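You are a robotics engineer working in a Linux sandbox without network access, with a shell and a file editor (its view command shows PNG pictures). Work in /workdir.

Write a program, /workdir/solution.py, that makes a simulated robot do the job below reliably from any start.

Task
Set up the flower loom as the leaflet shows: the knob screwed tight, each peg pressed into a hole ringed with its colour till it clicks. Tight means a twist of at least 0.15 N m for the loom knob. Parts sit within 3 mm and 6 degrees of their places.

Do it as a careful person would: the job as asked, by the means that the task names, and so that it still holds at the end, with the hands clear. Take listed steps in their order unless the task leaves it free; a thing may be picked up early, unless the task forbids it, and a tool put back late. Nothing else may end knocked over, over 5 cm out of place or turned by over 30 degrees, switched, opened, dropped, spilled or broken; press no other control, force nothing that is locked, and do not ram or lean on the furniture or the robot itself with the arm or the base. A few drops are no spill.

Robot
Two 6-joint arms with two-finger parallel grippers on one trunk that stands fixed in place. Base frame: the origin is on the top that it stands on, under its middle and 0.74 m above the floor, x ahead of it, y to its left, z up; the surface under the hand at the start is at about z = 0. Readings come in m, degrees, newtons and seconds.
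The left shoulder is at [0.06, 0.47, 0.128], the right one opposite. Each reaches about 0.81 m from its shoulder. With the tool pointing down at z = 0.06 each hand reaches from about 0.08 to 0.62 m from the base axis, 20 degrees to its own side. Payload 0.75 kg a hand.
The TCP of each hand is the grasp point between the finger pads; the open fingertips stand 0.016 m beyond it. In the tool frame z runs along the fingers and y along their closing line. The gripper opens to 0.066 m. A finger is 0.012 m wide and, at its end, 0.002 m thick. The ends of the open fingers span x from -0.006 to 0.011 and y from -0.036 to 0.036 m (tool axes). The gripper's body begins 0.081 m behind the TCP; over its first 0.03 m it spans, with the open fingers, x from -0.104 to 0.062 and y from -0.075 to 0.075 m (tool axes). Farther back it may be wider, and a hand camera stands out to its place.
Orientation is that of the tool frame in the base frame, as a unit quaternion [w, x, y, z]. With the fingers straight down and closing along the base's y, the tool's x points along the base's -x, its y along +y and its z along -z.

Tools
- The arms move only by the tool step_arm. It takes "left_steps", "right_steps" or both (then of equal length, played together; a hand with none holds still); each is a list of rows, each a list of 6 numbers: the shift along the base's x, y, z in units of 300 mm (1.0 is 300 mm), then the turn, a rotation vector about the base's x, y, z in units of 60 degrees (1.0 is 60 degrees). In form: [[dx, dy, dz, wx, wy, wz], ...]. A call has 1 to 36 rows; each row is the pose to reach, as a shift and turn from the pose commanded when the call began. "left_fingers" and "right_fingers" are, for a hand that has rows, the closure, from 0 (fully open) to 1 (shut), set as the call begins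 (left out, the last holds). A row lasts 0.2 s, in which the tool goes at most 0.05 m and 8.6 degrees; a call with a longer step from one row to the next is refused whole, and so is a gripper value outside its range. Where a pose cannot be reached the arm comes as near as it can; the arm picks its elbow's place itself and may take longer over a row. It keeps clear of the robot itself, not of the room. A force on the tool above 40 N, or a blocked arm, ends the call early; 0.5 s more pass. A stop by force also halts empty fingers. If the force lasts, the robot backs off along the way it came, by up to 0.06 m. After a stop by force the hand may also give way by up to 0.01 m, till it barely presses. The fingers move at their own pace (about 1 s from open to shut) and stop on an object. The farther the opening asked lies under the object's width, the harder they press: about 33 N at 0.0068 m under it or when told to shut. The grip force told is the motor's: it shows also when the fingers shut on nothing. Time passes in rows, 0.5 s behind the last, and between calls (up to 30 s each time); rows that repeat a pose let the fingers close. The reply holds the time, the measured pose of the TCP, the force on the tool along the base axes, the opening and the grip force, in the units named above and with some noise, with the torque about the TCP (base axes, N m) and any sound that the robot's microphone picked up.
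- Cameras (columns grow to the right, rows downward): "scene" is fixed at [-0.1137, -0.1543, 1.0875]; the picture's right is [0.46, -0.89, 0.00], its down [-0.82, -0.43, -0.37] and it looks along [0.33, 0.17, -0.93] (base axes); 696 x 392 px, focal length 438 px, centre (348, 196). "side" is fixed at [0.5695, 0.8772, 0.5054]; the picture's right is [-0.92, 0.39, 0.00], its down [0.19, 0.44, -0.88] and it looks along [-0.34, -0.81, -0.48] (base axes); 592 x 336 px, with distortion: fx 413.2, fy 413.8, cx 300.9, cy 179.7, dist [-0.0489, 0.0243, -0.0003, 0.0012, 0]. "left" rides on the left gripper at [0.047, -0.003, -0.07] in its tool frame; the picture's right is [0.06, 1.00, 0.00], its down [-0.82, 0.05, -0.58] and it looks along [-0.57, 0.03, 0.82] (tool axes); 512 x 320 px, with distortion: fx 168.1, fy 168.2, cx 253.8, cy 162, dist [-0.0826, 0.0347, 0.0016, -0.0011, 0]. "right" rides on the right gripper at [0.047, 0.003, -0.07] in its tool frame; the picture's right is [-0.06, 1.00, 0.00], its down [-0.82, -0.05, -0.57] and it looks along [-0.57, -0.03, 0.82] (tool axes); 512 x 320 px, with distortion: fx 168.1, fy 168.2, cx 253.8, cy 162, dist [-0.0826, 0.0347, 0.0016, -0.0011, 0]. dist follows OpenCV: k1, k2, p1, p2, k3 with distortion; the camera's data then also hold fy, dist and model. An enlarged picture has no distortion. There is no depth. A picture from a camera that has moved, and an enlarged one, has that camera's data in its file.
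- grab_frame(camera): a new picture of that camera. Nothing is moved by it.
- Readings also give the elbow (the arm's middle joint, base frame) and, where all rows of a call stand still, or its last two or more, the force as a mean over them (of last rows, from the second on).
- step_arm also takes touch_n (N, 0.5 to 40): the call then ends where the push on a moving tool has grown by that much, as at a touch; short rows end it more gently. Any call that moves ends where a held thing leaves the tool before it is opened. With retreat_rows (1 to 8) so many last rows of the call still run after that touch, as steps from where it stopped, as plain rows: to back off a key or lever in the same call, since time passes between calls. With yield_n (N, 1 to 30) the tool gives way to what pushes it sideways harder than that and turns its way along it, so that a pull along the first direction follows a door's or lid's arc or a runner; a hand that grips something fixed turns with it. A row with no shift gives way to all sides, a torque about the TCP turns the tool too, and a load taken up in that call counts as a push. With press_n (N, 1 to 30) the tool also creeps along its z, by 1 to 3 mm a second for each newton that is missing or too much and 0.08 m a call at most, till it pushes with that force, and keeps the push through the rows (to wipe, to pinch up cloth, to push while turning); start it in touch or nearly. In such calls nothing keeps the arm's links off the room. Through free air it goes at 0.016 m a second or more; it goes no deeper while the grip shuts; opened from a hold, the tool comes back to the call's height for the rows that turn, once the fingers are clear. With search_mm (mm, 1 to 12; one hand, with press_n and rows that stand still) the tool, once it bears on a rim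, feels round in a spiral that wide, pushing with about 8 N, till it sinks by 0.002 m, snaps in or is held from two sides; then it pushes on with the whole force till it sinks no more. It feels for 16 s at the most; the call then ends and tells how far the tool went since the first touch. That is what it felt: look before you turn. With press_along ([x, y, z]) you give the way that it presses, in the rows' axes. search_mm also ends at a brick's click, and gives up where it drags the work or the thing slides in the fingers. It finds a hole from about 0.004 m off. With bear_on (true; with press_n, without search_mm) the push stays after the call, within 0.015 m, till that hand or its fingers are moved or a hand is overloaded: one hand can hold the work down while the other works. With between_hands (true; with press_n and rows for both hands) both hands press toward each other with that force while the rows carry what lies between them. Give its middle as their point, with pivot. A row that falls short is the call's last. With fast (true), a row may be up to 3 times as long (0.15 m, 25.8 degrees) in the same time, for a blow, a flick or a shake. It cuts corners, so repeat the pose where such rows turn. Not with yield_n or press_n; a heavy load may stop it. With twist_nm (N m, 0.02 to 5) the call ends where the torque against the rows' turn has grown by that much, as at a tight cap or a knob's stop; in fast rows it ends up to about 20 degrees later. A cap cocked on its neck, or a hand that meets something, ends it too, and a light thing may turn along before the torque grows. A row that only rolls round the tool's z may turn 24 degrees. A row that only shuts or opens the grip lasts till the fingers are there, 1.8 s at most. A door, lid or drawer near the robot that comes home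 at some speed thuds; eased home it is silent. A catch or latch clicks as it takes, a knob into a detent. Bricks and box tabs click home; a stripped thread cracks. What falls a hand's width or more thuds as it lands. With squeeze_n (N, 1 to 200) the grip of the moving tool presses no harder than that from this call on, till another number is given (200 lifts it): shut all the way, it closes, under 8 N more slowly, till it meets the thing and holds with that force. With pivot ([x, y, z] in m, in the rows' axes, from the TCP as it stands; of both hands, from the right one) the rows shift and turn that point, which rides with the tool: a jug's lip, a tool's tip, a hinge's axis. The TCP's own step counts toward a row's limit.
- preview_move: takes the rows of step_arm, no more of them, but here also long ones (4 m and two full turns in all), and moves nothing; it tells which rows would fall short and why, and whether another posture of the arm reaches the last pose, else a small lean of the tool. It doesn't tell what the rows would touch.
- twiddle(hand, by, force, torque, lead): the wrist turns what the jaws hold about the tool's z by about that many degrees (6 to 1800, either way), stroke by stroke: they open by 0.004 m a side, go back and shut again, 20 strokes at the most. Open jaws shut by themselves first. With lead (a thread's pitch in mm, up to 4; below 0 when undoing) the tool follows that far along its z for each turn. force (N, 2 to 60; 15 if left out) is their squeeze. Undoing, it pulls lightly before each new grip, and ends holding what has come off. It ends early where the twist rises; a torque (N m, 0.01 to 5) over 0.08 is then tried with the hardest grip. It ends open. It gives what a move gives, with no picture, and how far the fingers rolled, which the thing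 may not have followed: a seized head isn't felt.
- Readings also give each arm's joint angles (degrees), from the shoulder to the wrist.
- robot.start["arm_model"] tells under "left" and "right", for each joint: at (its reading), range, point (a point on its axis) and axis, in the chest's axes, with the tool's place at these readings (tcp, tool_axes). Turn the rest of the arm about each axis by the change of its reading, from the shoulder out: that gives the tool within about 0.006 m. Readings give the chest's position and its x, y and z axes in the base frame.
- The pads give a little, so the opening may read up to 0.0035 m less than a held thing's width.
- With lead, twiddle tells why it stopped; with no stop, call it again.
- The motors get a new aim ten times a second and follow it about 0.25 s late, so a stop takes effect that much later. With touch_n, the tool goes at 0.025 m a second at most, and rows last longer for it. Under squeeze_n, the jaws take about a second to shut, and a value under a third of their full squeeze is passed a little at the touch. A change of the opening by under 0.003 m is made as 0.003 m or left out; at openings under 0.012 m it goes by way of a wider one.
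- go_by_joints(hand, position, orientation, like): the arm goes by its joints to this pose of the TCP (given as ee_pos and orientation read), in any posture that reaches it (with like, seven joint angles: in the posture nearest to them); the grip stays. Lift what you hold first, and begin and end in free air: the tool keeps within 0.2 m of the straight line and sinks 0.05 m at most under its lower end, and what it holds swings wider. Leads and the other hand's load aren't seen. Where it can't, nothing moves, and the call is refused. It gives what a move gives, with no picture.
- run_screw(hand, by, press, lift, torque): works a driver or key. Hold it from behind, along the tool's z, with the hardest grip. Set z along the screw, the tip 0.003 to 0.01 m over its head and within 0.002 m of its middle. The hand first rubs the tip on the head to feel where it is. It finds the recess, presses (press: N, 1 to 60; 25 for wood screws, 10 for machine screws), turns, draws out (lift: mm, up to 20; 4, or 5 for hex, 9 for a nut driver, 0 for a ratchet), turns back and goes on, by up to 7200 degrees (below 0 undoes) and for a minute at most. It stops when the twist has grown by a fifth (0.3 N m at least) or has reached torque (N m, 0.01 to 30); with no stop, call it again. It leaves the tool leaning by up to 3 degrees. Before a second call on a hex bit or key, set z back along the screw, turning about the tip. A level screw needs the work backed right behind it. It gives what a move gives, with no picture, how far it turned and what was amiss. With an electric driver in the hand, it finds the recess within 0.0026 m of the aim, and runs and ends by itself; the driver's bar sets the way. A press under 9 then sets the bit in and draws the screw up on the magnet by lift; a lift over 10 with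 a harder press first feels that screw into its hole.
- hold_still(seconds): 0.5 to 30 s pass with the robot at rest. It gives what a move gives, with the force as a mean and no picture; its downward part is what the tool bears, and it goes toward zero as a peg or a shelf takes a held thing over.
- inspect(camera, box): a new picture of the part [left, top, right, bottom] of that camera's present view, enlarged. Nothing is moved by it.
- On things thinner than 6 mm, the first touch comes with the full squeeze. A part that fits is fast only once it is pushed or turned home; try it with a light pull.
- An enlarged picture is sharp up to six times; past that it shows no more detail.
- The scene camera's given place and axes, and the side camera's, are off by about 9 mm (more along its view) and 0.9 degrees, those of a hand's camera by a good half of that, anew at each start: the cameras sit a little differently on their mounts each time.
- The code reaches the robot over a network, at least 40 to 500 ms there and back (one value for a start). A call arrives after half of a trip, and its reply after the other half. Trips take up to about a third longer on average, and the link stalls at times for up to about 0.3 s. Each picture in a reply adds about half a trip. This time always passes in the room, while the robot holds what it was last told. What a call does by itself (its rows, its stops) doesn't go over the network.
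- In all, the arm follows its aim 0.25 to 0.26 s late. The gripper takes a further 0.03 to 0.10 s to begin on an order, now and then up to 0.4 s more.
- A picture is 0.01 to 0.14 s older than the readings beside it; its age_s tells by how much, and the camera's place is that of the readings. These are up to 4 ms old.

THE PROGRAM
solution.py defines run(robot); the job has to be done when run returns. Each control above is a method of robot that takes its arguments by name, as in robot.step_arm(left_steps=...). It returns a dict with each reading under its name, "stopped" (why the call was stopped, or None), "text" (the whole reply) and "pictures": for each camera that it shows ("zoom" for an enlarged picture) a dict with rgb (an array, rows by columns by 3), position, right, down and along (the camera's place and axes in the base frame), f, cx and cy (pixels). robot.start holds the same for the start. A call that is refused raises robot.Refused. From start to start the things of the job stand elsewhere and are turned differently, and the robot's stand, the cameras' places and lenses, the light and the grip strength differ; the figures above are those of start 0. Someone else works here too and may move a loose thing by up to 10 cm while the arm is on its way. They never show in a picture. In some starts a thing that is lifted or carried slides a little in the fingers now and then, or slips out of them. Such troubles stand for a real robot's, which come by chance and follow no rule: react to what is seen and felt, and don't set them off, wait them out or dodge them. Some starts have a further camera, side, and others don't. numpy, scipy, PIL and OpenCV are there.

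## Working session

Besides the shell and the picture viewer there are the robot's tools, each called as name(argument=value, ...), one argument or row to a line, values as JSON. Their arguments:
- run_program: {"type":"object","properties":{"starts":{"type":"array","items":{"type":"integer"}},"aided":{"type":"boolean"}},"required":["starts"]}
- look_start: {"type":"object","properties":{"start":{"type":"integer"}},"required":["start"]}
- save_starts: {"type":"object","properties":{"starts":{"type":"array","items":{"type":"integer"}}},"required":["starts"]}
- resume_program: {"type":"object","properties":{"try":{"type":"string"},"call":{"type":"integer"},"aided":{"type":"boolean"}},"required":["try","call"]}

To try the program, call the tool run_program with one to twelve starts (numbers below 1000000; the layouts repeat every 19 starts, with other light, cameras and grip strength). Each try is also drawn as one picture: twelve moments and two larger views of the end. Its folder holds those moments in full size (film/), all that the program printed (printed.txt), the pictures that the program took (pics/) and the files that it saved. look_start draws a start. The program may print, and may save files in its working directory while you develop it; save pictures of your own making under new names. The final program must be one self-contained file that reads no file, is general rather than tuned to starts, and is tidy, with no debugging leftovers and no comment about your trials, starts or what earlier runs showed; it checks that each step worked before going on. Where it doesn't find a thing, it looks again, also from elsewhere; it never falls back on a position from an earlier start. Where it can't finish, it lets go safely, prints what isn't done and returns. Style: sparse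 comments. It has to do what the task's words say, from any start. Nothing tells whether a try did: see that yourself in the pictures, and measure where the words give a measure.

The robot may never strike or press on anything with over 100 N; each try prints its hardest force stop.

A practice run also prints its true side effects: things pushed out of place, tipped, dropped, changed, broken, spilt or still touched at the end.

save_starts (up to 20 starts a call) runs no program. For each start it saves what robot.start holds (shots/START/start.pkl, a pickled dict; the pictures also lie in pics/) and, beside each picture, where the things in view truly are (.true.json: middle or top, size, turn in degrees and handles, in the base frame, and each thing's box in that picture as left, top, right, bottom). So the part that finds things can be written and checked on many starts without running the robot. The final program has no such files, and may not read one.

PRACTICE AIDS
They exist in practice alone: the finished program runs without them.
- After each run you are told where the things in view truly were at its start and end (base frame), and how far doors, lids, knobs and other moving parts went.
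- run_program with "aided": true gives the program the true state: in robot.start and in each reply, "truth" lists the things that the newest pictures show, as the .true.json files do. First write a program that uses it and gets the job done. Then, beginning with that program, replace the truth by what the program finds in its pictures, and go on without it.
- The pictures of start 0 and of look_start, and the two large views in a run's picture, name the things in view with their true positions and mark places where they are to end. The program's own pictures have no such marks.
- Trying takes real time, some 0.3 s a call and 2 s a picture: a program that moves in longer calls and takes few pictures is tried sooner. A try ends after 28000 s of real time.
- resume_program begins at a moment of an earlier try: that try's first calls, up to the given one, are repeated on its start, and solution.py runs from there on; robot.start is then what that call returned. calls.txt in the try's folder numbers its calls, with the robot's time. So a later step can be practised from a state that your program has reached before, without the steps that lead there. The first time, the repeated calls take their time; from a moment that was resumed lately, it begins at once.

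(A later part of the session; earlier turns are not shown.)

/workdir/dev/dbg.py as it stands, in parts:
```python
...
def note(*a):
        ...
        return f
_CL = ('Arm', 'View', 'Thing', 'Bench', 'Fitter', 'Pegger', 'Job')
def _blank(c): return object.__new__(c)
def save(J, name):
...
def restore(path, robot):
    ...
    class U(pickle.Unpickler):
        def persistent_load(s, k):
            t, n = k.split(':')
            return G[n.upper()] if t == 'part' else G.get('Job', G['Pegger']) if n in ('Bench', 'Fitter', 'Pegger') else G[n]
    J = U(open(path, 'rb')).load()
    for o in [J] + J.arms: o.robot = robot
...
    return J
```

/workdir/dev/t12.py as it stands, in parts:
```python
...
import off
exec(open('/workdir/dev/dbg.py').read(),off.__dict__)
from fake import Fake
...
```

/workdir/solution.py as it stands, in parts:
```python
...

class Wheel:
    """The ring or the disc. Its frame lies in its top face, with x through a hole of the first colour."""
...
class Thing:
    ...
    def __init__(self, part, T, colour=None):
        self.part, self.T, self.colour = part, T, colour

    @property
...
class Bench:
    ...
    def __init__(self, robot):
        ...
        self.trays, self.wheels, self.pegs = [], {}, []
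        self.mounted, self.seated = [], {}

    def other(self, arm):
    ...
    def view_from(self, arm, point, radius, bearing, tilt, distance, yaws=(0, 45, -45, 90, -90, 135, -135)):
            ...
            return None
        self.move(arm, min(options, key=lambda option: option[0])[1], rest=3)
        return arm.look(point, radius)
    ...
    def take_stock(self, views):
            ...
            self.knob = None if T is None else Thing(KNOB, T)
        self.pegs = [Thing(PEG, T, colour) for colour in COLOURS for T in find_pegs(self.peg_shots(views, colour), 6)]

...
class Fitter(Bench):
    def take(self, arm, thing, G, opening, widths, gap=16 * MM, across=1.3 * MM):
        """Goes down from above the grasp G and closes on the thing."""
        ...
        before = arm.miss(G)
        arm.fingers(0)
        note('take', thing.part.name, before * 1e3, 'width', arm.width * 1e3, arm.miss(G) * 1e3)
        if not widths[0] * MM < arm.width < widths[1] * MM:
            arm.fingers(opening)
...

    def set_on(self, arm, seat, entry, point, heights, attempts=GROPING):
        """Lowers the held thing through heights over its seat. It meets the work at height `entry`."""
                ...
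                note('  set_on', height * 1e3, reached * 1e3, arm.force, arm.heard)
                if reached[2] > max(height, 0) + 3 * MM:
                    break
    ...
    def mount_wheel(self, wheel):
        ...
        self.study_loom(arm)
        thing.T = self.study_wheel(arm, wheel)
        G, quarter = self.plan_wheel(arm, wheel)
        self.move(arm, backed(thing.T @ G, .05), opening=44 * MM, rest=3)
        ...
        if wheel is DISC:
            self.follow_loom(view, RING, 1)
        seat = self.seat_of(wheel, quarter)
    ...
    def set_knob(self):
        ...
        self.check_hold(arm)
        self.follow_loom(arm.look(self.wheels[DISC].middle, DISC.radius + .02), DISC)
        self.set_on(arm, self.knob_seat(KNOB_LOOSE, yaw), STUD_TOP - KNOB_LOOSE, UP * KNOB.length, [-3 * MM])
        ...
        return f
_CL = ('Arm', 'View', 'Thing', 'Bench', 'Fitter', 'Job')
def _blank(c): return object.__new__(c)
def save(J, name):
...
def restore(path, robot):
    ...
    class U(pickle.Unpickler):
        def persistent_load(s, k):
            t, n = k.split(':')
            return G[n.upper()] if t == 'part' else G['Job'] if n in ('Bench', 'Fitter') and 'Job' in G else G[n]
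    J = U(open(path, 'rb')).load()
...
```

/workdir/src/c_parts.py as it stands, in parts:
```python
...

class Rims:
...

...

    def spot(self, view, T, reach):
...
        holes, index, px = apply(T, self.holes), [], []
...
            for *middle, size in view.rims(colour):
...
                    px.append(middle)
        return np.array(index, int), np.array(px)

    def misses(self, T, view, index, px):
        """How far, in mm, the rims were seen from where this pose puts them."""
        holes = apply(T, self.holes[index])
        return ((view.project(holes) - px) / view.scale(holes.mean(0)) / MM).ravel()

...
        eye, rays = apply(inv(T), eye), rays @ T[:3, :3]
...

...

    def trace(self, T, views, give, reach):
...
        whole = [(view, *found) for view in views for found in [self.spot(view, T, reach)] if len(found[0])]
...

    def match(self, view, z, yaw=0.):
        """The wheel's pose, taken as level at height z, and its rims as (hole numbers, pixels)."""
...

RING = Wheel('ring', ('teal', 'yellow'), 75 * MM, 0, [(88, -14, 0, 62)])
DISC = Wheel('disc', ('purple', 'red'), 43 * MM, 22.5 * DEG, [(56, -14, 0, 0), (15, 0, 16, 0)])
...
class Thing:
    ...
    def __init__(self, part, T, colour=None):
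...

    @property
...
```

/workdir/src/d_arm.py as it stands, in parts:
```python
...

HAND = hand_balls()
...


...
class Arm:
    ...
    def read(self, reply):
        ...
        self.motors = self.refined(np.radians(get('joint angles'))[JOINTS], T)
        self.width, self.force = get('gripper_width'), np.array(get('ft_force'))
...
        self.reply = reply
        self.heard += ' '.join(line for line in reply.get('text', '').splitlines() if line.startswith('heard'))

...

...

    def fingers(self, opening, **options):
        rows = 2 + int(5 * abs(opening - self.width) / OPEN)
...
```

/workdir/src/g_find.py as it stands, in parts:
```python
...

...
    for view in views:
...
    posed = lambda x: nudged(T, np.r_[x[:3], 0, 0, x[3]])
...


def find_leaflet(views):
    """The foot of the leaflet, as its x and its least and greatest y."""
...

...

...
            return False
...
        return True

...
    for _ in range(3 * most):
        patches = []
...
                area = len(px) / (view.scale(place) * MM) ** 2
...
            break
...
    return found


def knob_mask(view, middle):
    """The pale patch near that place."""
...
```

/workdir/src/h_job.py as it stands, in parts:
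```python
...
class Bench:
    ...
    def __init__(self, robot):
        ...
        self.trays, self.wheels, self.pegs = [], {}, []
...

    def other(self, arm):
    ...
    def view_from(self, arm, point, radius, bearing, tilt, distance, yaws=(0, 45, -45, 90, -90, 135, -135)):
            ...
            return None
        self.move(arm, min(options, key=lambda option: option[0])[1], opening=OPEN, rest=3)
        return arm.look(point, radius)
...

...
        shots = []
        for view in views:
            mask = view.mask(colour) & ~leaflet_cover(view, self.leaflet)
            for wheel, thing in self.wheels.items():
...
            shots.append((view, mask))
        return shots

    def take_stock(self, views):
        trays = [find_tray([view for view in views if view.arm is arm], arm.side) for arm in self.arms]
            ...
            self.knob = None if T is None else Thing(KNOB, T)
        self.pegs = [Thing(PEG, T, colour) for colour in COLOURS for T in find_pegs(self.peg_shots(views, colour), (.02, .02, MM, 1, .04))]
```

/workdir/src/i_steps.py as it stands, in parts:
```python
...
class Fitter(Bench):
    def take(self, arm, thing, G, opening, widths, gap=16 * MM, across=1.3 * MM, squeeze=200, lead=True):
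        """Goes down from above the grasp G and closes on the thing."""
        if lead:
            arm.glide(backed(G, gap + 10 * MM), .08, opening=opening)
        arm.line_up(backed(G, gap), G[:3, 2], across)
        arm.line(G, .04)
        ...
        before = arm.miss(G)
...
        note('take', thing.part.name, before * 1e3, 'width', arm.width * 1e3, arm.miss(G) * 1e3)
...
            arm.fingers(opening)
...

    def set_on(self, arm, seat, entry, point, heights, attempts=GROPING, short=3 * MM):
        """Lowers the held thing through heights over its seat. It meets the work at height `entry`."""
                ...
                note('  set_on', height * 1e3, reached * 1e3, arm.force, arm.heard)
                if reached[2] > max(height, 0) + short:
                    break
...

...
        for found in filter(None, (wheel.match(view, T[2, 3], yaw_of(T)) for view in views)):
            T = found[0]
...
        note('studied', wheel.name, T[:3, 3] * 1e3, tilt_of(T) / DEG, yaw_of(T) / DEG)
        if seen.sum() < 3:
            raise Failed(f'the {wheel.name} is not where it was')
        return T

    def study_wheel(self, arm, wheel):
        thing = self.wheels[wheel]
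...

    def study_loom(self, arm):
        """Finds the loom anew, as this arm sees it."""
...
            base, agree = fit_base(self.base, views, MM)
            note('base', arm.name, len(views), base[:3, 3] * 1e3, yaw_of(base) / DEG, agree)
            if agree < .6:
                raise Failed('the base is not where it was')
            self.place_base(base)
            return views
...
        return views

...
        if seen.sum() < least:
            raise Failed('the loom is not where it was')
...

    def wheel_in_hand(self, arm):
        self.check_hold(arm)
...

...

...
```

```bash
cd /workdir && python3 - <<'E'
s=open('src/c_parts.py').read()
a=s.index('class Wheel:'); b=s.index("RING = Wheel(")
old=s[a:b]
match=old[old.index('    def match('):old.index('    def spot(')]
new='''class Rims:
    """Holes with coloured rims, in the plane z = 0."""

    def __init__(self, holes, tints):
        self.holes, self.tints = np.array(holes), np.array(tints)

    def spot(self, view, T, reach):
        """The whole rims that show near where this pose puts them, as (hole numbers, pixels)."""
        holes, index, px = apply(T, self.holes), [], []
        for colour in sorted(set(self.tints)):
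            for *middle, size in view.rims(colour):
                away = np.where(self.tints == colour, dist(view.project(holes), middle), np.inf)
                scale = view.scale(holes[away.argmin()])
                if away.min() < reach * scale and .7 < size / scale / (2 * RIM) < 1.8:
                    index.append(away.argmin())
                    px.append(middle)
        return np.array(index, int), np.array(px)

    def misses(self, T, view, index, px):
        """How far, in mm, the rims were seen from where this pose puts them."""
        holes = apply(T, self.holes[index])
        return ((view.project(holes) - px) / view.scale(holes.mean(0)) / MM).ravel()

    def landings(self, T, eye, rays, colour):
        """For rays at rims of one colour: where each lands, from the nearest hole, and that hole's number."""
        eye, rays = apply(inv(T), eye), rays @ T[:3, :3]
        points, own = eye - rays * eye[2] / rays[:, 2:], np.flatnonzero(self.tints == colour)
        index = own[cdist(points, self.holes[own]).argmin(1)]
        return (points - self.holes[index])[:, :2], index

    def gaps(self, T, outlines):
        return np.concatenate([dist(self.landings(T, *outline)[0], 0) - RIM for outline in outlines])

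    def trace(self, T, views, give, reach):
        """Fits the pose to all that shows of the rims' edges; returns it and the share seen of each rim."""
        start, give, scales = T, np.array(give), np.repeat([MM, .01], 3)
        edges = [(*view.outline(view.mask(colour), 1 - view.hidden, 3000), colour) for view in views for colour in sorted(set(self.tints))]
        whole = [(view, *found) for view in views for found in [self.spot(view, T, reach)] if len(found[0])]
        if sum(len(index) for _, index, _ in whole) > 2:
            misses = lambda x: np.concatenate([self.misses(nudged(start, x), *sighting) for sighting in whole] + [.15 * x / give])
            x = least_squares(misses, np.zeros(6), x_scale=give, loss='soft_l1', f_scale=.3).x
        else:
            steps = np.linspace(-reach, reach, 2 * int(reach / (1.5 * MM)) + 1)
            sparse = [(eye, rays[::len(rays) // 250 + 1], colour) for eye, rays, colour in edges]
            x = max((np.array([a, b, 0, 0, 0, 0]) for a in steps for b in steps),
                    key=lambda x: np.exp(-(self.gaps(nudged(start, x), sparse) / MM) ** 2).sum())
        for band in (2.2 * MM, MM):
            outlines = []
            for eye, rays, colour in edges:
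                rays = rays[np.abs(self.gaps(nudged(start, x), [(eye, rays, colour)])) < band]
                outlines.append((eye, rays[::len(rays) // 200 + 1], colour))

            def misses(x):
                gaps = self.gaps(nudged(start, x), outlines) / (band / 3)
                return np.r_[.3 * gaps / np.hypot(1, gaps), x / give]

            x, _ = solve(misses, x, scales, 12)
        seen = np.zeros((len(self.holes), 12), bool)
        for outline in outlines:
            points, index = self.landings(nudged(start, x), *outline)
            on = np.abs(dist(points, 0) - RIM) < .5 * MM
            seen[index[on], (np.arctan2(*points[on].T) // (np.pi / 6)).astype(int) % 12] = True
        note('   trace', sum(len(w[1]) for w in whole), seen.sum(1))
        return nudged(start, x), seen.mean(1)


class Wheel(Rims):
    """The ring or the disc. Its frame lies in its top face, with x through a hole of the first colour."""

    def __init__(self, name, colours, circle, turn, tubes):
        super().__init__(polar(circle, np.arange(8) * np.pi / 4), colours * 4)
        self.name, self.colours, self.circle, self.turn = name, colours, circle, turn
        self.tubes = np.array(tubes) * MM
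        self.radius = self.tubes[0, 0]
        self.balls = np.c_[polar(circle, np.arange(24) * np.pi / 12, -7 * MM), [13 * MM] * 24]

    def middle(self, T):
        return T[:3, 3]

    def cover(self, view, T):
        return view.hull(apply(T, np.vstack([polar(r, np.arange(24) * np.pi / 12, z) for r, *ends, _ in self.tubes for z in ends])))

'''+match+'\n'
s=s[:a]+new+s[b:]
s=s.replace("        self.part, self.T, self.colour = part, T, colour\n","        self.part, self.T, self.colour, self.tries = part, T, colour, 0\n")
open('src/c_parts.py','w').write(s)

s=open('src/d_arm.py').read()
s=s.replace('''    def fingers(self''','''    def roll(self, angle, step=15 * DEG, **options):
        """Turns the tool about its own z, by the last joint alone."""
        n, turn = int(abs(angle) / step) + 1, np.eye(6)[5] * angle * np.sign(self.axes[5] @ self.home[:3, 2])
        self.play([self.aim + turn * k / n for k in (*range(1, n + 1), n, n)], **options)

    def fingers(self''')
s=s.replace("        self.width, self.force = get('gripper_width'), np.array(get('ft_force'))\n        self.reply = reply\n",
"        self.width, self.force = get('gripper_width'), np.array(get('ft_force'))\n        self.twist = -T[:3, 2] @ get('ft_torque')\n        self.reply = reply\n")
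open('src/d_arm.py','w').write(s)

s=open('src/g_find.py').read()
a=s.index('def find_pegs('); b=s.index('def knob_mask')
s=s[:a]+'''def find_pegs(shots, give, known=(), levels=(10 * MM,), most=6):
    """The poses of the pegs on masks of one colour, given as (view, mask); known poses are tried first."""
    left, found = [(view, mask & ~view.hidden) for view, mask in shots], []

    def explain(guesses, near):
        T, overlap = max((PEG.trace(T, near, give) for T in guesses), key=lambda fit: fit[1])
        if overlap < .62:
            return False
        found.extend([T] * all(dist(PEG.middle(T), PEG.middle(P)) > 8 * MM for P in found))
        for view, mask in left:
            mask &= ~grown(PEG.cover(view, T), (1.2 if any(view is v for v, _ in near) else 4) * MM * view.scale(PEG.middle(T)))
        return True

    for T in known:
        explain([T, PEG.at(PEG.middle(T), -T[:3, 2])], left)
    for _ in range(3 * most):
        patches = []
        for view, mask in left:
            rough = grown(view.hidden, 3)
            for px in blobs(mask, 25):
                place = view.on_plane(px.mean(0), levels[0])
                area = len(px) / (view.scale(place) * MM) ** 2
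                cut = px.min() < 2 or (px > view.size - 3).any() or view.sample(rough, px).any()
                if area > (200 if cut else 90) and view.steepness(place) > .6:
                    patches.append((min(area, 900 - area) - 300 * cut + 300 * view.steepness(place), view, mask, px))
        if not patches or len(found) >= most:
            break
        _, view, mask, px = max(patches, key=lambda patch: patch[0])
        middle = view.on_plane(px.mean(0), levels[0])
        others = [shot for shot in left if shot[0].arm is view.arm and shot[0].clear(middle)
                  and shot[0].steepness(middle) > .6 and dist(shot[0].T[:3, 3], view.T[:3, 3]) > .02]
        near = [(view, mask)] + sorted(others, key=lambda shot: -shot[0].steepness(middle))[:2]
        if not any(explain(peg_guesses(view, px, z), near) for z in levels):
            mask[px[:, 1], px[:, 0]] = 0
    return found


'''+s[b:]
s=s.replace('''def find_leaflet(views):''','''def fit_tray(T, views):
    """Corrects a tray's pose by those of its rack's holes that show."""
    sightings = []
    for view in views:
        for px in rack_spots(view):
            away = dist(view.project(apply(T, RACK)), px) / view.scale(T[:3, 3])
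            sightings += [(view, RACK[away.argmin()], px)] * int(away.min() < 7 * MM)
    posed = lambda x: nudged(T, np.r_[x[:3], 0, 0, x[3]])
    misses = lambda x: np.concatenate([(view.project(apply(posed(x), hole)) - px) / view.scale(T[:3, 3]) / (.4 * MM)
                                       for view, hole, px in sightings] + [x / [3 * MM, 3 * MM, 2 * MM, .02]])
    return posed(least_squares(misses, np.zeros(4), x_scale=[MM, MM, MM, .01], loss='soft_l1').x)


def find_leaflet(views):''')
open('src/g_find.py','w').write(s)

s=open('src/h_job.py').read()
a=s.index('    def peg_shots'); b=s.index('    def take_stock')
s=s[:a]+'''    def peg_shots(self, views, colour, others=()):
        """The masks of that colour, without the leaflet, the rims, the pegs in place and any others."""
        shots = []
        for view in views:
            mask = view.mask(colour) & ~leaflet_cover(view, self.leaflet)
            for wheel, thing in self.wheels.items():
                for hole in apply(thing.T, wheel.holes[wheel.tints == colour]):
                    if view.shows(hole, -60):
                        mask &= ~view.hull(hole + polar(RIM + 3 * MM, np.arange(12) * np.pi / 6))
            for peg in [*self.seated.values(), *others]:
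                if peg.colour == colour and view.shows(peg.middle, -100):
                    mask &= ~grown(PEG.cover(view, peg.T), (MM if peg in others else 4 * MM) * view.scale(peg.middle))
            shots.append((view, mask))
        return shots

'''+s[b:]
s=s.replace("for T in find_pegs(self.peg_shots(views, colour), 6)]","for T in find_pegs(self.peg_shots(views, colour), (.02, .02, MM, 1, .04))]")
s=s.replace("key=lambda option: option[0])[1], rest=3)","key=lambda option: option[0])[1], opening=OPEN, rest=3)")
open('src/h_job.py','w').write(s)

s=open('src/i_steps.py').read()
a=s.index('    def study_wheel('); b=s.index('    def wheel_in_hand')
s=s[:a]+'''    def trace_wheel(self, wheel, views):
        T = self.wheels[wheel].T
        for found in filter(None, (wheel.match(view, T[2, 3], yaw_of(T)) for view in views)):
            T = found[0]
        T, seen = wheel.trace(T, views, [.03, .03, .03, .2, .2, .2], 9 * MM)
        note('studied', wheel.name, T[:3, 3] * 1e3, tilt_of(T) / DEG, yaw_of(T) / DEG)
        if seen.sum() < 3:
            raise Failed(f'the {wheel.name} is not where it was')
        return T

    def study_wheel(self, arm, wheel):
        thing = self.wheels[wheel]
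        thing.T = self.trace_wheel(wheel, self.views_round(arm, thing.middle, wheel.radius + .04, 2, 15 * DEG, .23))

    def study_loom(self, arm):
        """Finds the loom anew, as this arm sees it."""
        views = self.views_round(arm, self.base[:3, 3] + UP * PLATE_TOP, .13, 2, 13 * DEG, .24)
        if not self.mounted:
            base, agree = fit_base(self.base, views, MM)
            note('base', arm.name, len(views), base[:3, 3] * 1e3, yaw_of(base) / DEG, agree)
            if agree < .6:
                raise Failed('the base is not where it was')
            self.place_base(base)
            return views
        ring = self.wheels[RING]
        self.shift_loom(self.trace_wheel(RING, views) @ inv(ring.T))
        if self.wheels[DISC] in self.mounted and not self.seated:
            disc = inv(ring.T) @ self.trace_wheel(DISC, views)
            self.wheels[DISC].T = ring.T @ flat(*disc[:2, 3], 0, yaw_of(disc))
        return views

    def follow_loom(self, view, least=1.5):
        """Corrects the loom's pose by a close view of it."""
        ring, wheels = self.wheels[RING], [thing for thing in self.mounted if thing.part is not KNOB]
        rims = Rims(np.vstack([apply(inv(ring.T) @ thing.T, thing.part.holes) for thing in wheels]),
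                    np.concatenate([thing.part.tints for thing in wheels]))
        T, seen = rims.trace(levelled(ring.T), [view], [5 * MM, 5 * MM, 3 * MM, .005, .005, .04], 12 * MM)
        note('follow', difference(T, ring.T) / np.repeat([MM, DEG], 3))
        if seen.sum() < least:
            raise Failed('the loom is not where it was')
        self.shift_loom(T @ inv(ring.T))

'''+s[b:]
s=s.replace("        thing.T = self.study_wheel(arm, wheel)\n","        self.study_wheel(arm, wheel)\n")
s=s.replace("self.follow_loom(view, RING, 1)","self.follow_loom(view, 1)").replace("DISC.radius + .02), DISC)","DISC.radius + .02))")
s=s.replace("opening, widths, gap=16 * MM, across=1.3 * MM):","opening, widths, gap=16 * MM, across=1.3 * MM, squeeze=200):")
s=s.replace("        arm.fingers(0)\n        note('take'","        if arm.miss(G)[2] > -4 * MM:\n            arm.fingers(0, squeeze_n=squeeze)\n        note('take'")
s=s.replace("        if not widths[0] * MM < arm.width < widths[1] * MM:","        if not widths[0] * MM < arm.width < min(widths[1] * MM, opening - 2 * MM):")
s=s.replace("heights, attempts=GROPING):","heights, attempts=GROPING, short=3 * MM):").replace("max(height, 0) + 3 * MM:","max(height, 0) + short:")
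a=s.index('    def tighten_knob(')
s=s[:a]+'''    def wrench(self, arm):
        """Grips the knob hard, holds the loom down by it and turns on; returns the twist that it bears."""
        arm.fingers(0, squeeze_n=200)
        arm.lean(arm.q, -9 * UP)
        twists = [0, 0]
        while len(twists) < 14 and min(twists[-2:]) < .28 and (len(twists) < 6 or max(twists) > .1):
            arm.roll(1.2 * DEG)
            twists.append(arm.twist)
        note('wrench', np.array(twists) * 100, arm.heard)
        arm.follow([arm.q])
        return np.mean(sorted(twists)[-2:])

    def tighten_knob(self):
        """Runs the knob down with a grip so light that it slips before the loom turns, then tightens it."""
        arm, stroke = self.by_reach(self.knob.middle)[0], 240 * DEG
        facing = np.arctan2(*(self.knob.middle - arm.shoulder)[1::-1])
        grasp = lambda: self.knob_seat(KNOB_TIGHT, facing + stroke / 2) @ pose(p=UP * (10 * MM - TIP[2]))
        self.move(arm, backed(grasp(), .045), opening=40 * MM, rest=3)
        view = arm.look(self.wheels[DISC].middle, DISC.radius + .02)
        self.follow_loom(view)
        if KNOB.overlap(self.knob.T, [(view, knob_mask(view, self.knob.middle))]) < .4:
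            self.mounted.remove(self.knob)
            raise Failed('the knob is not on the stud')
        G = grasp()
        arm.glide(backed(G, .032))
        arm.line_up(backed(G, .022), -UP, MM)
        for count in range(20):
            if dist(arm.miss(G), 0) > 2 * MM:
                arm.glide(G)
            arm.fingers(0, squeeze_n=max(4, count / 2 - 2))
            arm.roll(stroke)
            note('stroke', count, arm.width * 1e3, (arm.T - G)[:3, 3] * 1e3, arm.twist)
            held = 21 * MM < arm.width < 31 * MM
            twist = self.wrench(arm) if held and count > 7 else 0
            arm.fingers(40 * MM, squeeze_n=200)
            if not held:
                self.mounted.remove(self.knob)
                raise Failed('the knob is not on the stud')
            if twist > .22:
                arm.line(shifted(arm.T, UP * .04))
                self.knob.T = self.knob_seat(KNOB_TIGHT)
                return self.study_loom(arm)
            arm.roll(difference(G, arm.fk(arm.goal))[3:] @ G[:3, 2] % -(2 * np.pi), 20 * DEG)
        raise Failed('the knob does not get tight')
'''
open('src/i_steps.py','w').write(s)
E
cat > src/j_pegs.py <<'E'


# ---------------------------------------------------------------- pegs

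PIN, HEAD = 11 * MM, 4.5 * MM
LEANS = np.array([15, 25, 35, 43]) * DEG


def head_grasp(lean):
    """The hand, in the frame of a peg that it holds from behind by the head."""
    R = rot([0, -lean, 0])
    return pose(R, UP * HEAD - R @ (TIP - UP * 7.5 * MM))


def spun(T, x):
    """The same peg, with its frame's x towards that direction."""
    return pose(axes(x, T[:3, 2]), T[:3, 3])


def peg_grasps(P, lean):
    """Ways to take a peg, as (drawback, hand's pose, opening, gap to the peg, kind); the drawbacks count like mm of room."""
    axis, ways = P[:3, 2], []
    if abs(axis[2]) > .7:
        top = P if axis[2] < 0 else PEG.at(PEG.middle(P), -axis)
        for yaw, opening in itertools.product(np.arange(12) * np.pi / 6, (26, 19)):
            ways.append((0, spun(top, polar(1, yaw)) @ head_grasp(lean), opening, opening / 2 - 6, 'head' if axis[2] < 0 else 'any'))
    if abs(axis[2]) < .85:
        down = axes(UP, axis)[:, 0] * -1
        for flip, roll, lean, s, depth, (opening, aside) in itertools.product(
                (1, -1), (0, 12, -12, 25, -25), (0, 15, -15, 30, -30), (25, 22.5, 16, 30), (4.5, 3),
                ((24, 0), (18, 0), (14, 0), (18, 2.5), (18, -2.5), (13, .7), (13, -.7))):
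            R = axes(-axis * flip, rot(axis * roll * DEG) @ down)
            tip = apply(P, UP * s * MM) + R @ [0, aside * MM, depth * MM]
            R = R @ rot([0, lean * DEG, 0])
            fit = flip > 0 and 22 < s < 26 and lean > -20
            drawback = abs(roll) / 25 + abs(lean) / 25 + abs(s - 25) / 8 + (4.5 - depth) / 2 + abs(aside) / 5 + (0 if fit else 2.5)
            ways.append((drawback, pose(R, tip - R @ TIP), opening, opening / 2 - abs(aside) - 4.4, 'shaft' if fit else 'any'))
        for flip, lean, aside, opening in itertools.product((1, -1), (0, 15, -15, 28, -28), (0, 2, -2), (60, 54)):
            R = axes(np.cross(axis * flip, down), down) @ rot([0, lean * DEG, 0])
            tip = PEG.middle(P) + R @ [aside * MM, 0, 4 * MM]
            ways.append((3 + abs(lean) / 25 + abs(aside) / 4, pose(R, tip - R @ TIP), opening, opening / 2 - 24, 'ends'))
    return ways


class Pegger(Fitter):
    def holes(self, colour):
        """The empty holes of a colour, as (wheel, number)."""
        return [(wheel, k) for wheel in self.wheels for k in np.flatnonzero(wheel.tints == colour) if (wheel, k) not in self.seated]

    def peg_seat(self, hole, yaw=0.):
        wheel, k = hole
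        return pose(rot(UP * yaw) @ DOWN, apply(self.wheels[wheel].T, wheel.holes[k]) + UP * (PEG.length - PIN))

    def plan_hole(self, arm, colour, grasps):
        """An empty hole, the peg's turn in it and the number of the first of the grasps that serves."""
        blocks = self.obstacles()
        for hole in sorted(self.holes(colour), key=lambda hole: dist(self.peg_seat(hole)[:2, 3], arm.shoulder[:2])):
            facing = np.arctan2(*(self.peg_seat(hole)[:3, 3] - arm.shoulder)[1::-1])
            for margin, (k, G), swing in itertools.product((9 * DEG, 3 * DEG), enumerate(grasps), (0, 20, -20, 40, -40, 70, -70)):
                T = self.peg_seat(hole, facing + swing * DEG) @ G
                if all(arm.ik(shifted(T, UP * h), margin) is not None for h in (0, .06)) and clearance(hand_at(T, 24 * MM), blocks) > 3 * MM:
                    return hole, facing + swing * DEG, k
        raise Failed(f'the {arm.name} hand cannot reach a {colour} hole')

    def lean_for(self, arm, colour):
        return LEANS[self.plan_hole(arm, colour, [head_grasp(lean) for lean in LEANS])[2]]

    def study_pegs(self, arm, place, radius=.06, levels=(10 * MM, 26 * MM)):
        """Looks at a place from two sides and takes the pegs there anew; returns them."""
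        views = self.views_round(arm, place, radius, 2, 24 * DEG, .1 + radius)
        if len(views) < 2:
            raise Failed(f'the {arm.name} hand has no room to look at {np.round(place, 2)}')
        self.trays = [fit_tray(T, views) for T in self.trays]
        inside = lambda point: all(view.shows(point, 14 * MM * view.scale(point)) for view in views)
        old, new = [peg for peg in self.pegs if inside(peg.middle)], []
        self.pegs = [peg for peg in self.pegs if peg not in old]
        for colour in COLOURS:
            known = sorted((peg for peg in old if peg.colour == colour), key=lambda peg: dist(peg.middle, place))
            shots = self.peg_shots(views, colour, self.pegs)
            for T in find_pegs(shots, (.02, .02, .01, 1, .4), [peg.T for peg in known], levels):
                peg = Thing(PEG, T, colour)
                peg.tries = max([other.tries for other in known if dist(other.middle, peg.middle) < .02], default=0)
                new += [peg] * (inside(peg.middle) or all(dist(other.middle, peg.middle) > .02 for other in self.pegs if other.colour == colour))
        note('pegs', *[f'{p.colour} {p.middle * 1e3} {p.T[:3, 2] * 100}' for p in new], 'before', len(old))
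        self.pegs += new
        return new

    def trace_peg(self, peg, T, views, give, reaches=(6 * MM, 2 * MM)):
        shots = self.peg_shots(views, peg.colour, [other for other in self.pegs if other is not peg])
        T, overlap = PEG.trace(T, shots, give, reaches)
        if overlap < .55:
            raise Failed(f'a {peg.colour} peg is not where it should be')
        return T

    def peg_in_hand(self, arm, view=None):
        self.check_hold(arm)
        view = view or arm.look(PEG.middle(arm.T @ arm.grip), .03)
        T = self.trace_peg(arm.held, arm.T @ arm.grip, [view], (2 * MM, 2 * MM, 2 * MM, .15, .15), (8 * MM, 2 * MM))
        note('peg in hand', arm.name, apply(arm.grip, UP * HEAD) * 1e3, arm.grip[:3, 2] * 100, '->', apply(inv(arm.T) @ T, UP * HEAD) * 1e3, (inv(arm.T) @ T)[:3, 2] * 100)
        arm.grip = inv(arm.T) @ T

    def plan_peg(self, arm, peg):
        """The grasp with the most room for the fingers; loose pegs nearby give way a little."""
        close = lambda blocks: [block for block in blocks if block.gaps(peg.middle[None])[0] < .2]
        loose = close(block for other in self.pegs if other is not peg for block in other.blocks())
        floors = close(block for block in self.grounds() if block.half[0] > .1)
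        firm = close(block for block in self.room() + self.grounds() + [b for t in self.things() if t not in self.pegs for b in t.blocks()]
                     if block not in floors and not (block.half[0] > .1 and block.middle[2] < 0))
        rng, best = np.random.default_rng(peg.tries), (-np.inf,)
        lean = self.lean_for(arm, peg.colour) if abs(peg.T[2, 2]) > .7 else 0
        ways = [(drawback + rng.uniform(0, .8 * peg.tries), *way) for drawback, *way in peg_grasps(peg.T, lean)]
        for drawback, G, opening, gap, kind in sorted(ways, key=lambda way: way[0] - min(way[3], 4)):
            if min(gap, 4) - drawback <= best[0]:
                break
            balls = hand_at(G, opening * MM)
            room = min(gap, 4, clearance(balls, firm) / MM, clearance(balls, loose) / MM + 1, 3 * clearance(balls, floors) / MM + 7)
            if room - drawback > best[0] and all(arm.ik(T, 4 * DEG) is not None for T in (G, backed(G, .045), shifted(G, UP * .05))):
                best = room - drawback, G, opening * MM, kind, room, drawback
        if best[0] < -12:
            raise Failed(f'a {peg.colour} peg is out of reach')
        note('plan', best[3], best[2] * 1e3, best[4:], 'tool z', best[1][:3, 2] * 100)
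        return best[1:4]

    def take_peg(self, arm, peg):
        """Takes up a peg; returns the kind of grasp."""
        G, opening, kind = self.plan_peg(arm, peg)
        self.move(arm, backed(G, .04), opening=opening, rest=3)
        T = self.trace_peg(peg, peg.T, [arm.look(peg.middle, .035)], (4 * MM, 4 * MM, .5 * MM, .1, .02))
        note('hover', (PEG.middle(T) - peg.middle) * 1e3, T[:3, 2] * 100)
        G, peg.T = T @ inv(peg.T) @ G, T
        widths = dict(shaft=(5, 12.5), head=(6, 13), ends=(42, 50), any=(3, 13))[kind]
        self.take(arm, peg, G, opening, widths, 14 * MM, 1.3 * MM if opening > 20 * MM else .9 * MM, 14 if kind == 'ends' else 200)
        arm.line(shifted(arm.T, (-peg.T[:3, 2] if kind == 'head' else UP) * .04), .06)
        self.check_hold(arm)
        return kind

    def free_spots(self, arm):
        """Places on the table or a tray with nothing near them, the nearest first."""
        patch = np.vstack([polar(r, np.arange(12) * np.pi / 6, 3 * MM) for r in (8 * MM, 20 * MM, 32 * MM, 42 * MM)])
        blocks = self.obstacles()
        spots = np.array(list(itertools.product(np.arange(.06, .5, .02), np.arange(.1, .46, .02) * arm.side, (0, 6 * MM))))
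        for spot in sorted(spots, key=lambda spot: dist(spot, arm.T[:3, 3])):
            gaps = np.min([block.gaps(spot + patch) for block in blocks], 0)
            if .24 < dist(spot[:2], arm.shoulder[:2]) < .5 and gaps.min() > 0 and gaps.max() < 6 * MM:
                yield spot

    def lay_down(self, arm):
        """Lays the held peg on a free spot."""
        axis = arm.grip[:3, 2]
        lean = min(np.arange(-40, 41, 2) * DEG, key=lambda lean: abs((rot([0, lean, 0]) @ axis)[2]) + abs(lean) / 20)
        for spot, swing in itertools.product(itertools.islice(self.free_spots(arm), 12), (0, 60, -60, 120, -120, 180)):
            T = pose(rot(UP * (np.arctan2(*(spot - arm.shoulder)[1::-1]) + swing * DEG)) @ DOWN @ rot([0, lean, 0]))
            balls = np.vstack([hand_at(T, arm.width), np.c_[apply(T @ arm.grip, PEG.balls[:, :3]), PEG.balls[:, 3]]])
            T = shifted(T, spot - PEG.middle(T @ arm.grip) * [1, 1, 0] + UP * (MM - (balls[:, 2] - balls[:, 3]).min()))
            if arm.ik(T) is not None and self.fits(arm, shifted(T, UP * .04), .015, self.obstacles()) is not None:
                self.move(arm, shifted(T, UP * .04))
                arm.glide(shifted(T, UP * .012))
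                arm.line(T, .03)
                return self.release(arm, min(arm.width + 14 * MM, OPEN))
        raise Failed('there is no free spot for a peg')

    def meetings(self, giver, lean):
        """Poses of the peg in which it can pass from hand to hand, the best first."""
        taker, key = self.other(giver), (giver.name, lean)
        if key not in self.known_meetings:
            options = []
            for x, y, z, yaw, dip, spin in itertools.product((.18, .26, .34), (.02, .1, .18), (.13, .17), range(0, 141, 20),
                                                             (20, 35, 50, 65), (-50, -25, 0, 25, 50)):
                axis = polar(np.cos(dip * DEG), yaw * DEG * giver.side, -np.sin(dip * DEG))
                P = pose(rot(axis * spin * DEG) @ axes(-UP, axis), np.array([x, y * giver.side, z]) - axis * 25 * MM)
                postures = [giver.ik(P @ pose(axes([0, 0, -1], [1, 0, 0]), UP * 25 * MM)), taker.ik(P @ head_grasp(lean))]
                if all(q is not None and q[4] > 38 * DEG for q in postures):
                    cost = sum(.5 * abs(q[3]) + .2 * abs(q[5]) + .5 * abs(q[4] - 80 * DEG) + 3 * arm.stretch(q) for arm, q in zip((giver, taker), postures))
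                    options.append((cost + 8 * z - 5 * min(dist(P[:2, 3], self.base[:2, 3]), .17), P))
            self.known_meetings[key] = [P for _, P in sorted(options, key=lambda option: option[0])]
        return self.known_meetings[key]

    def plan_meeting(self, giver, lean):
        taker, blocks = self.other(giver), self.obstacles()
        grip = spun(giver.grip, UP)
        for P in self.meetings(giver, lean):
            T, G = P @ inv(grip), P @ head_grasp(lean)
            given = [self.fits(giver, backed(T, gap), .02, blocks) for gap in (0, .04)]
            taken = [self.fits(taker, backed(G, gap), .02, blocks) for gap in (-.005, .045)]
            if all(q is not None and q[4] > 30 * DEG for q in given + taken):
                if between(giver.balls(given[0])[HAND_BODY], taker.balls(taken[0])[HAND_BODY]) > 10 * MM:
                    return T
        raise Failed('the hands cannot meet')

    def pass_peg(self, giver):
        """The other hand takes the peg, which this one holds by its shaft, by the head."""
        taker, peg = self.other(giver), giver.held
        lean = self.lean_for(taker, peg.colour)
        self.move(giver, self.plan_meeting(giver, lean), rest=3)
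        self.peg_in_hand(giver)
        if abs(giver.grip[0, 2]) < .75 or apply(inv(giver.grip), TIP - UP * 4.5 * MM)[2] < 20 * MM:
            raise Failed('a peg lies badly in the fingers')
        peg.T = giver.T @ spun(giver.grip, UP)
        self.move(taker, backed(peg.T @ head_grasp(lean), .045), opening=26 * MM, rest=3)
        views = []
        for gap, give in ((.02, .008), (None, .003)):
            views.append(taker.look(peg.middle, .03))
            for side in (1, -1):
                views[-1].hidden |= views[-1].hull(hand_at(giver.T, giver.width)[(HAND[:, 4] == side) & (HAND[:, 2] > -.03), :3] + peg.T[:3, 3] - (giver.T @ giver.grip)[:3, 3])
            T = self.trace_peg(peg, peg.T, views, (give, give, give, .04, .04), (12 * MM, 5 * MM, 2 * MM) if gap else (3 * MM, 1.5 * MM))
            note('taker sees', apply(inv(peg.T), T[:3, 3]) * 1e3, peg.T[:3, :3].T @ T[:3, 2] * 100)
            peg.T = T
            if gap:
                taker.glide(backed(peg.T @ head_grasp(lean), gap), rest=3)
        self.take(taker, peg, peg.T @ head_grasp(lean), 26 * MM, (6, 13), 9 * MM, lead=False)
        giver.held = None
        giver.fingers(26 * MM)
        giver.line(backed(giver.T, .04))
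        return taker

    def press_in(self, arm, T, forces):
        """Pushes the hand down to T, harder and harder till there is a click."""
        q = arm.polished(arm.ik(T, DEG), T)
        for force in forces:
            if 'snap' in arm.heard:
                break
            arm.lean(q, -force * UP, rest=3)
            note('  press', force, (arm.T - T)[:3, 3] * 1e3, arm.force, arm.width * 1e3, arm.heard)
        return 'snap' in arm.heard

    def seat_peg(self, arm):
        peg = arm.held
        self.peg_in_hand(arm)
        if arm.grip[2, 2] < .6:
            raise Failed('a peg lies badly in the fingers')
        hole, yaw, _ = self.plan_hole(arm, peg.colour, [inv(spun(arm.grip, [1, 0, 0]))])
        over = lambda height: shifted(self.peg_seat(hole, yaw), UP * (PIN + height)) @ inv(spun(arm.grip, [1, 0, 0]))
        self.move(arm, over(.047), rest=3)
        self.follow_loom(arm.look(apply(self.peg_seat(hole), UP * PEG.length), .07))
        arm.glide(over(.022), .06, rest=3)
        view = arm.look(apply(self.peg_seat(hole), UP * 18 * MM), .045)
        self.follow_loom(view, .8)
        self.peg_in_hand(arm, view)
        seat, arm.grip, arm.heard = self.peg_seat(hole, yaw), spun(arm.grip, [1, 0, 0]), ''
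        self.set_on(arm, seat, PIN, UP * PEG.length, [3 * MM], GROPING[:7], 5 * MM)
        T = shifted(arm.T, UP * (seat - arm.T @ arm.grip)[2, 3])
        clicked = self.press_in(arm, T, (7, 12, 17, 22))
        note('seated', hole[0].name, hole[1], clicked, (apply(arm.T @ arm.grip, UP * PEG.length) - apply(seat, UP * PEG.length)) * 1e3)
        self.release(arm, 24 * MM)
        if not clicked:
            raise Failed('a peg did not click')
        peg.T = seat
        self.pegs.remove(peg)
        self.seated[hole] = peg

    def fit_peg(self, colour):
        """Puts in one peg of that colour."""
        while True:
            loose = [peg for peg in self.pegs if peg.colour == colour]
            if not loose:
                raise Failed(f'no loose {colour} peg was found')
            place = min(loose, key=lambda peg: (peg.tries, -peg.middle[2])).middle
            arm = self.by_reach(place)[0]
            found = [peg for peg in self.study_pegs(arm, place) if peg.colour == colour]
            peg = min(found, key=lambda peg: dist(peg.middle, place), default=None)
            if peg is None or dist(peg.middle, place) > .02:
                continue
            peg.tries += 1
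            kind = self.take_peg(arm, peg)
            if kind in ('head', 'shaft'):
                return self.seat_peg(arm if kind == 'head' else self.pass_peg(arm))
            self.lay_down(arm)
E
python3 - <<'E'
s=open('/workdir/src/i_steps.py').read()
s=s.replace("squeeze=200):","squeeze=200, lead=True):").replace("        arm.glide(backed(G, gap + 10 * MM), .08, opening=opening)\n","        if lead:\n            arm.glide(backed(G, gap + 10 * MM), .08, opening=opening)\n")
open('/workdir/src/i_steps.py','w').write(s)
s=open('/workdir/src/d_arm.py').read()
s=s.replace("HAND = hand_balls()\n","HAND = hand_balls()\nHAND_BODY = np.r_[np.flatnonzero(HAND[:, 2] < -20 * MM), len(HAND) + np.arange(11)]\n")
open('/workdir/src/d_arm.py','w').write(s)
s=open('/workdir/src/h_job.py').read()
s=s.replace("        self.mounted, self.seated = [], {}\n","        self.mounted, self.seated, self.known_meetings = [], {}, {}\n")
open('/workdir/src/h_job.py','w').write(s)
s=open('/workdir/src/j_pegs.py').read()
s=s.replace("rng.uniform(0, .8 * peg.tries)","rng.uniform(0, .8 * (peg.tries - 1))")
open('/workdir/src/j_pegs.py','w').write(s)
s=open('/workdir/dev/dbg.py').read()
s=s.replace("'Fitter', 'Job')\ndef _blank","'Fitter', 'Pegger', 'Job')\ndef _blank").replace("G['Job'] if n in ('Bench', 'Fitter') and 'Job' in G else G[n]","G.get('Job', G['Pegger']) if n in ('Bench', 'Fitter', 'Pegger') else G[n]")
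s=s.replace("    for o in [J] + J.arms: o.robot = robot\n    return J","    for o in [J] + J.arms: o.robot = robot\n    J.known_meetings = {}\n    for t in J.things():\n        t.tries = getattr(t, 'tries', 0)\n    return J")
open('/workdir/dev/dbg.py','w').write(s)
E
cat > dev/t15.py <<'E'
import sys,time; sys.path.insert(0,'/workdir/dev')
from off import *
exec(open('/workdir/dev/dbg.py').read()); note=lambda *a: print(*a)
for s in (0,15,8):
    J=restore(f'/workdir/runs/018_start{s}/d.pkl',None)
    for a in J.arms:
        for lean in LEANS[::3]:
            t=time.time(); M=J.meetings(a,lean); a.grip=inv(pose(axes([0,0,-1],[1,0,0]),UP*.025-axes([0,0,-1],[1,0,0])@(TIP-UP*.0045))); 
            try: T=J.plan_meeting(a,lean); print(a.name,lean/DEG,len(M),T[:3,3],T[:3,2],a.ik(T)/DEG,J.other(a).ik(T@spun(a.grip,UP)@head_grasp(lean))/DEG,round(time.time()-t,1))
            except Failed as e: print(e,len(M))
        print([[round(J.lean_for(a,c)/DEG)] for c in COLOURS])
    for p in J.pegs:
        t=time.time(); p.tries=1; print(p.colour,p.middle*1e3,p.T[:3,2]*100,end=' ')
        try: J.plan_peg(J.by_reach(p.middle)[0],p)
        except Failed as e: print(e)
        if time.time()-t>2: print('   slow',round(time.time()-t,1))
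E
python3 dev/t15.py 2>&1 | cut -c1-230
```

```text
left 14.999999999999998 1088 [0.2 0.2 0.1] [-0.2 -0.9 -0.4] [ 33.4 -15.6 152.   87.8  56.3  49.6] [79.4 35.5 59.9  0.5 44.6 -0.8] 2.1
left 43.0 788 [0.2 0.2 0.1] [ 0.9 -0.4 -0.3] [107.   -4.5 150.1 -89.2  71.3 -55.6] [  64.    52.6   39.8   60.9   73.5 -105.3] 2.0
[[15], [15], [15], [15]]
right 14.999999999999998 1088 [ 0.2 -0.2  0.1] [-0.2  0.9 -0.4] [ 33.4 -15.7 152.   87.8  56.3  49.6] [79.4 35.5 59.9  0.5 44.6 -0.8] 2.1
right 43.0 788 [ 0.2 -0.2  0.1] [ 0.9  0.4 -0.3] [107.   -4.6 150.2 -89.2  71.3 -55.6] [  64.    52.6   39.8   60.9   73.5 -105.3] 2.1
[[15], [15], [15], [15]]
purple [ 105.1 -178.4    7.9] [-98.1 -17.5   8.6] Traceback (most recent call last):
  File "/workdir/dev/t15.py", line 14, in <module>
    try: J.plan_peg(J.by_reach(p.middle)[0],p)
         ~~~~~~~~~~^^^^^^^^^^^^^^^^^^^^^^^^^^^
  File "/workdir/solution.py", line 1709, in plan_peg
NameError: name 'note' is not defined. Did you mean: 'None'?
```

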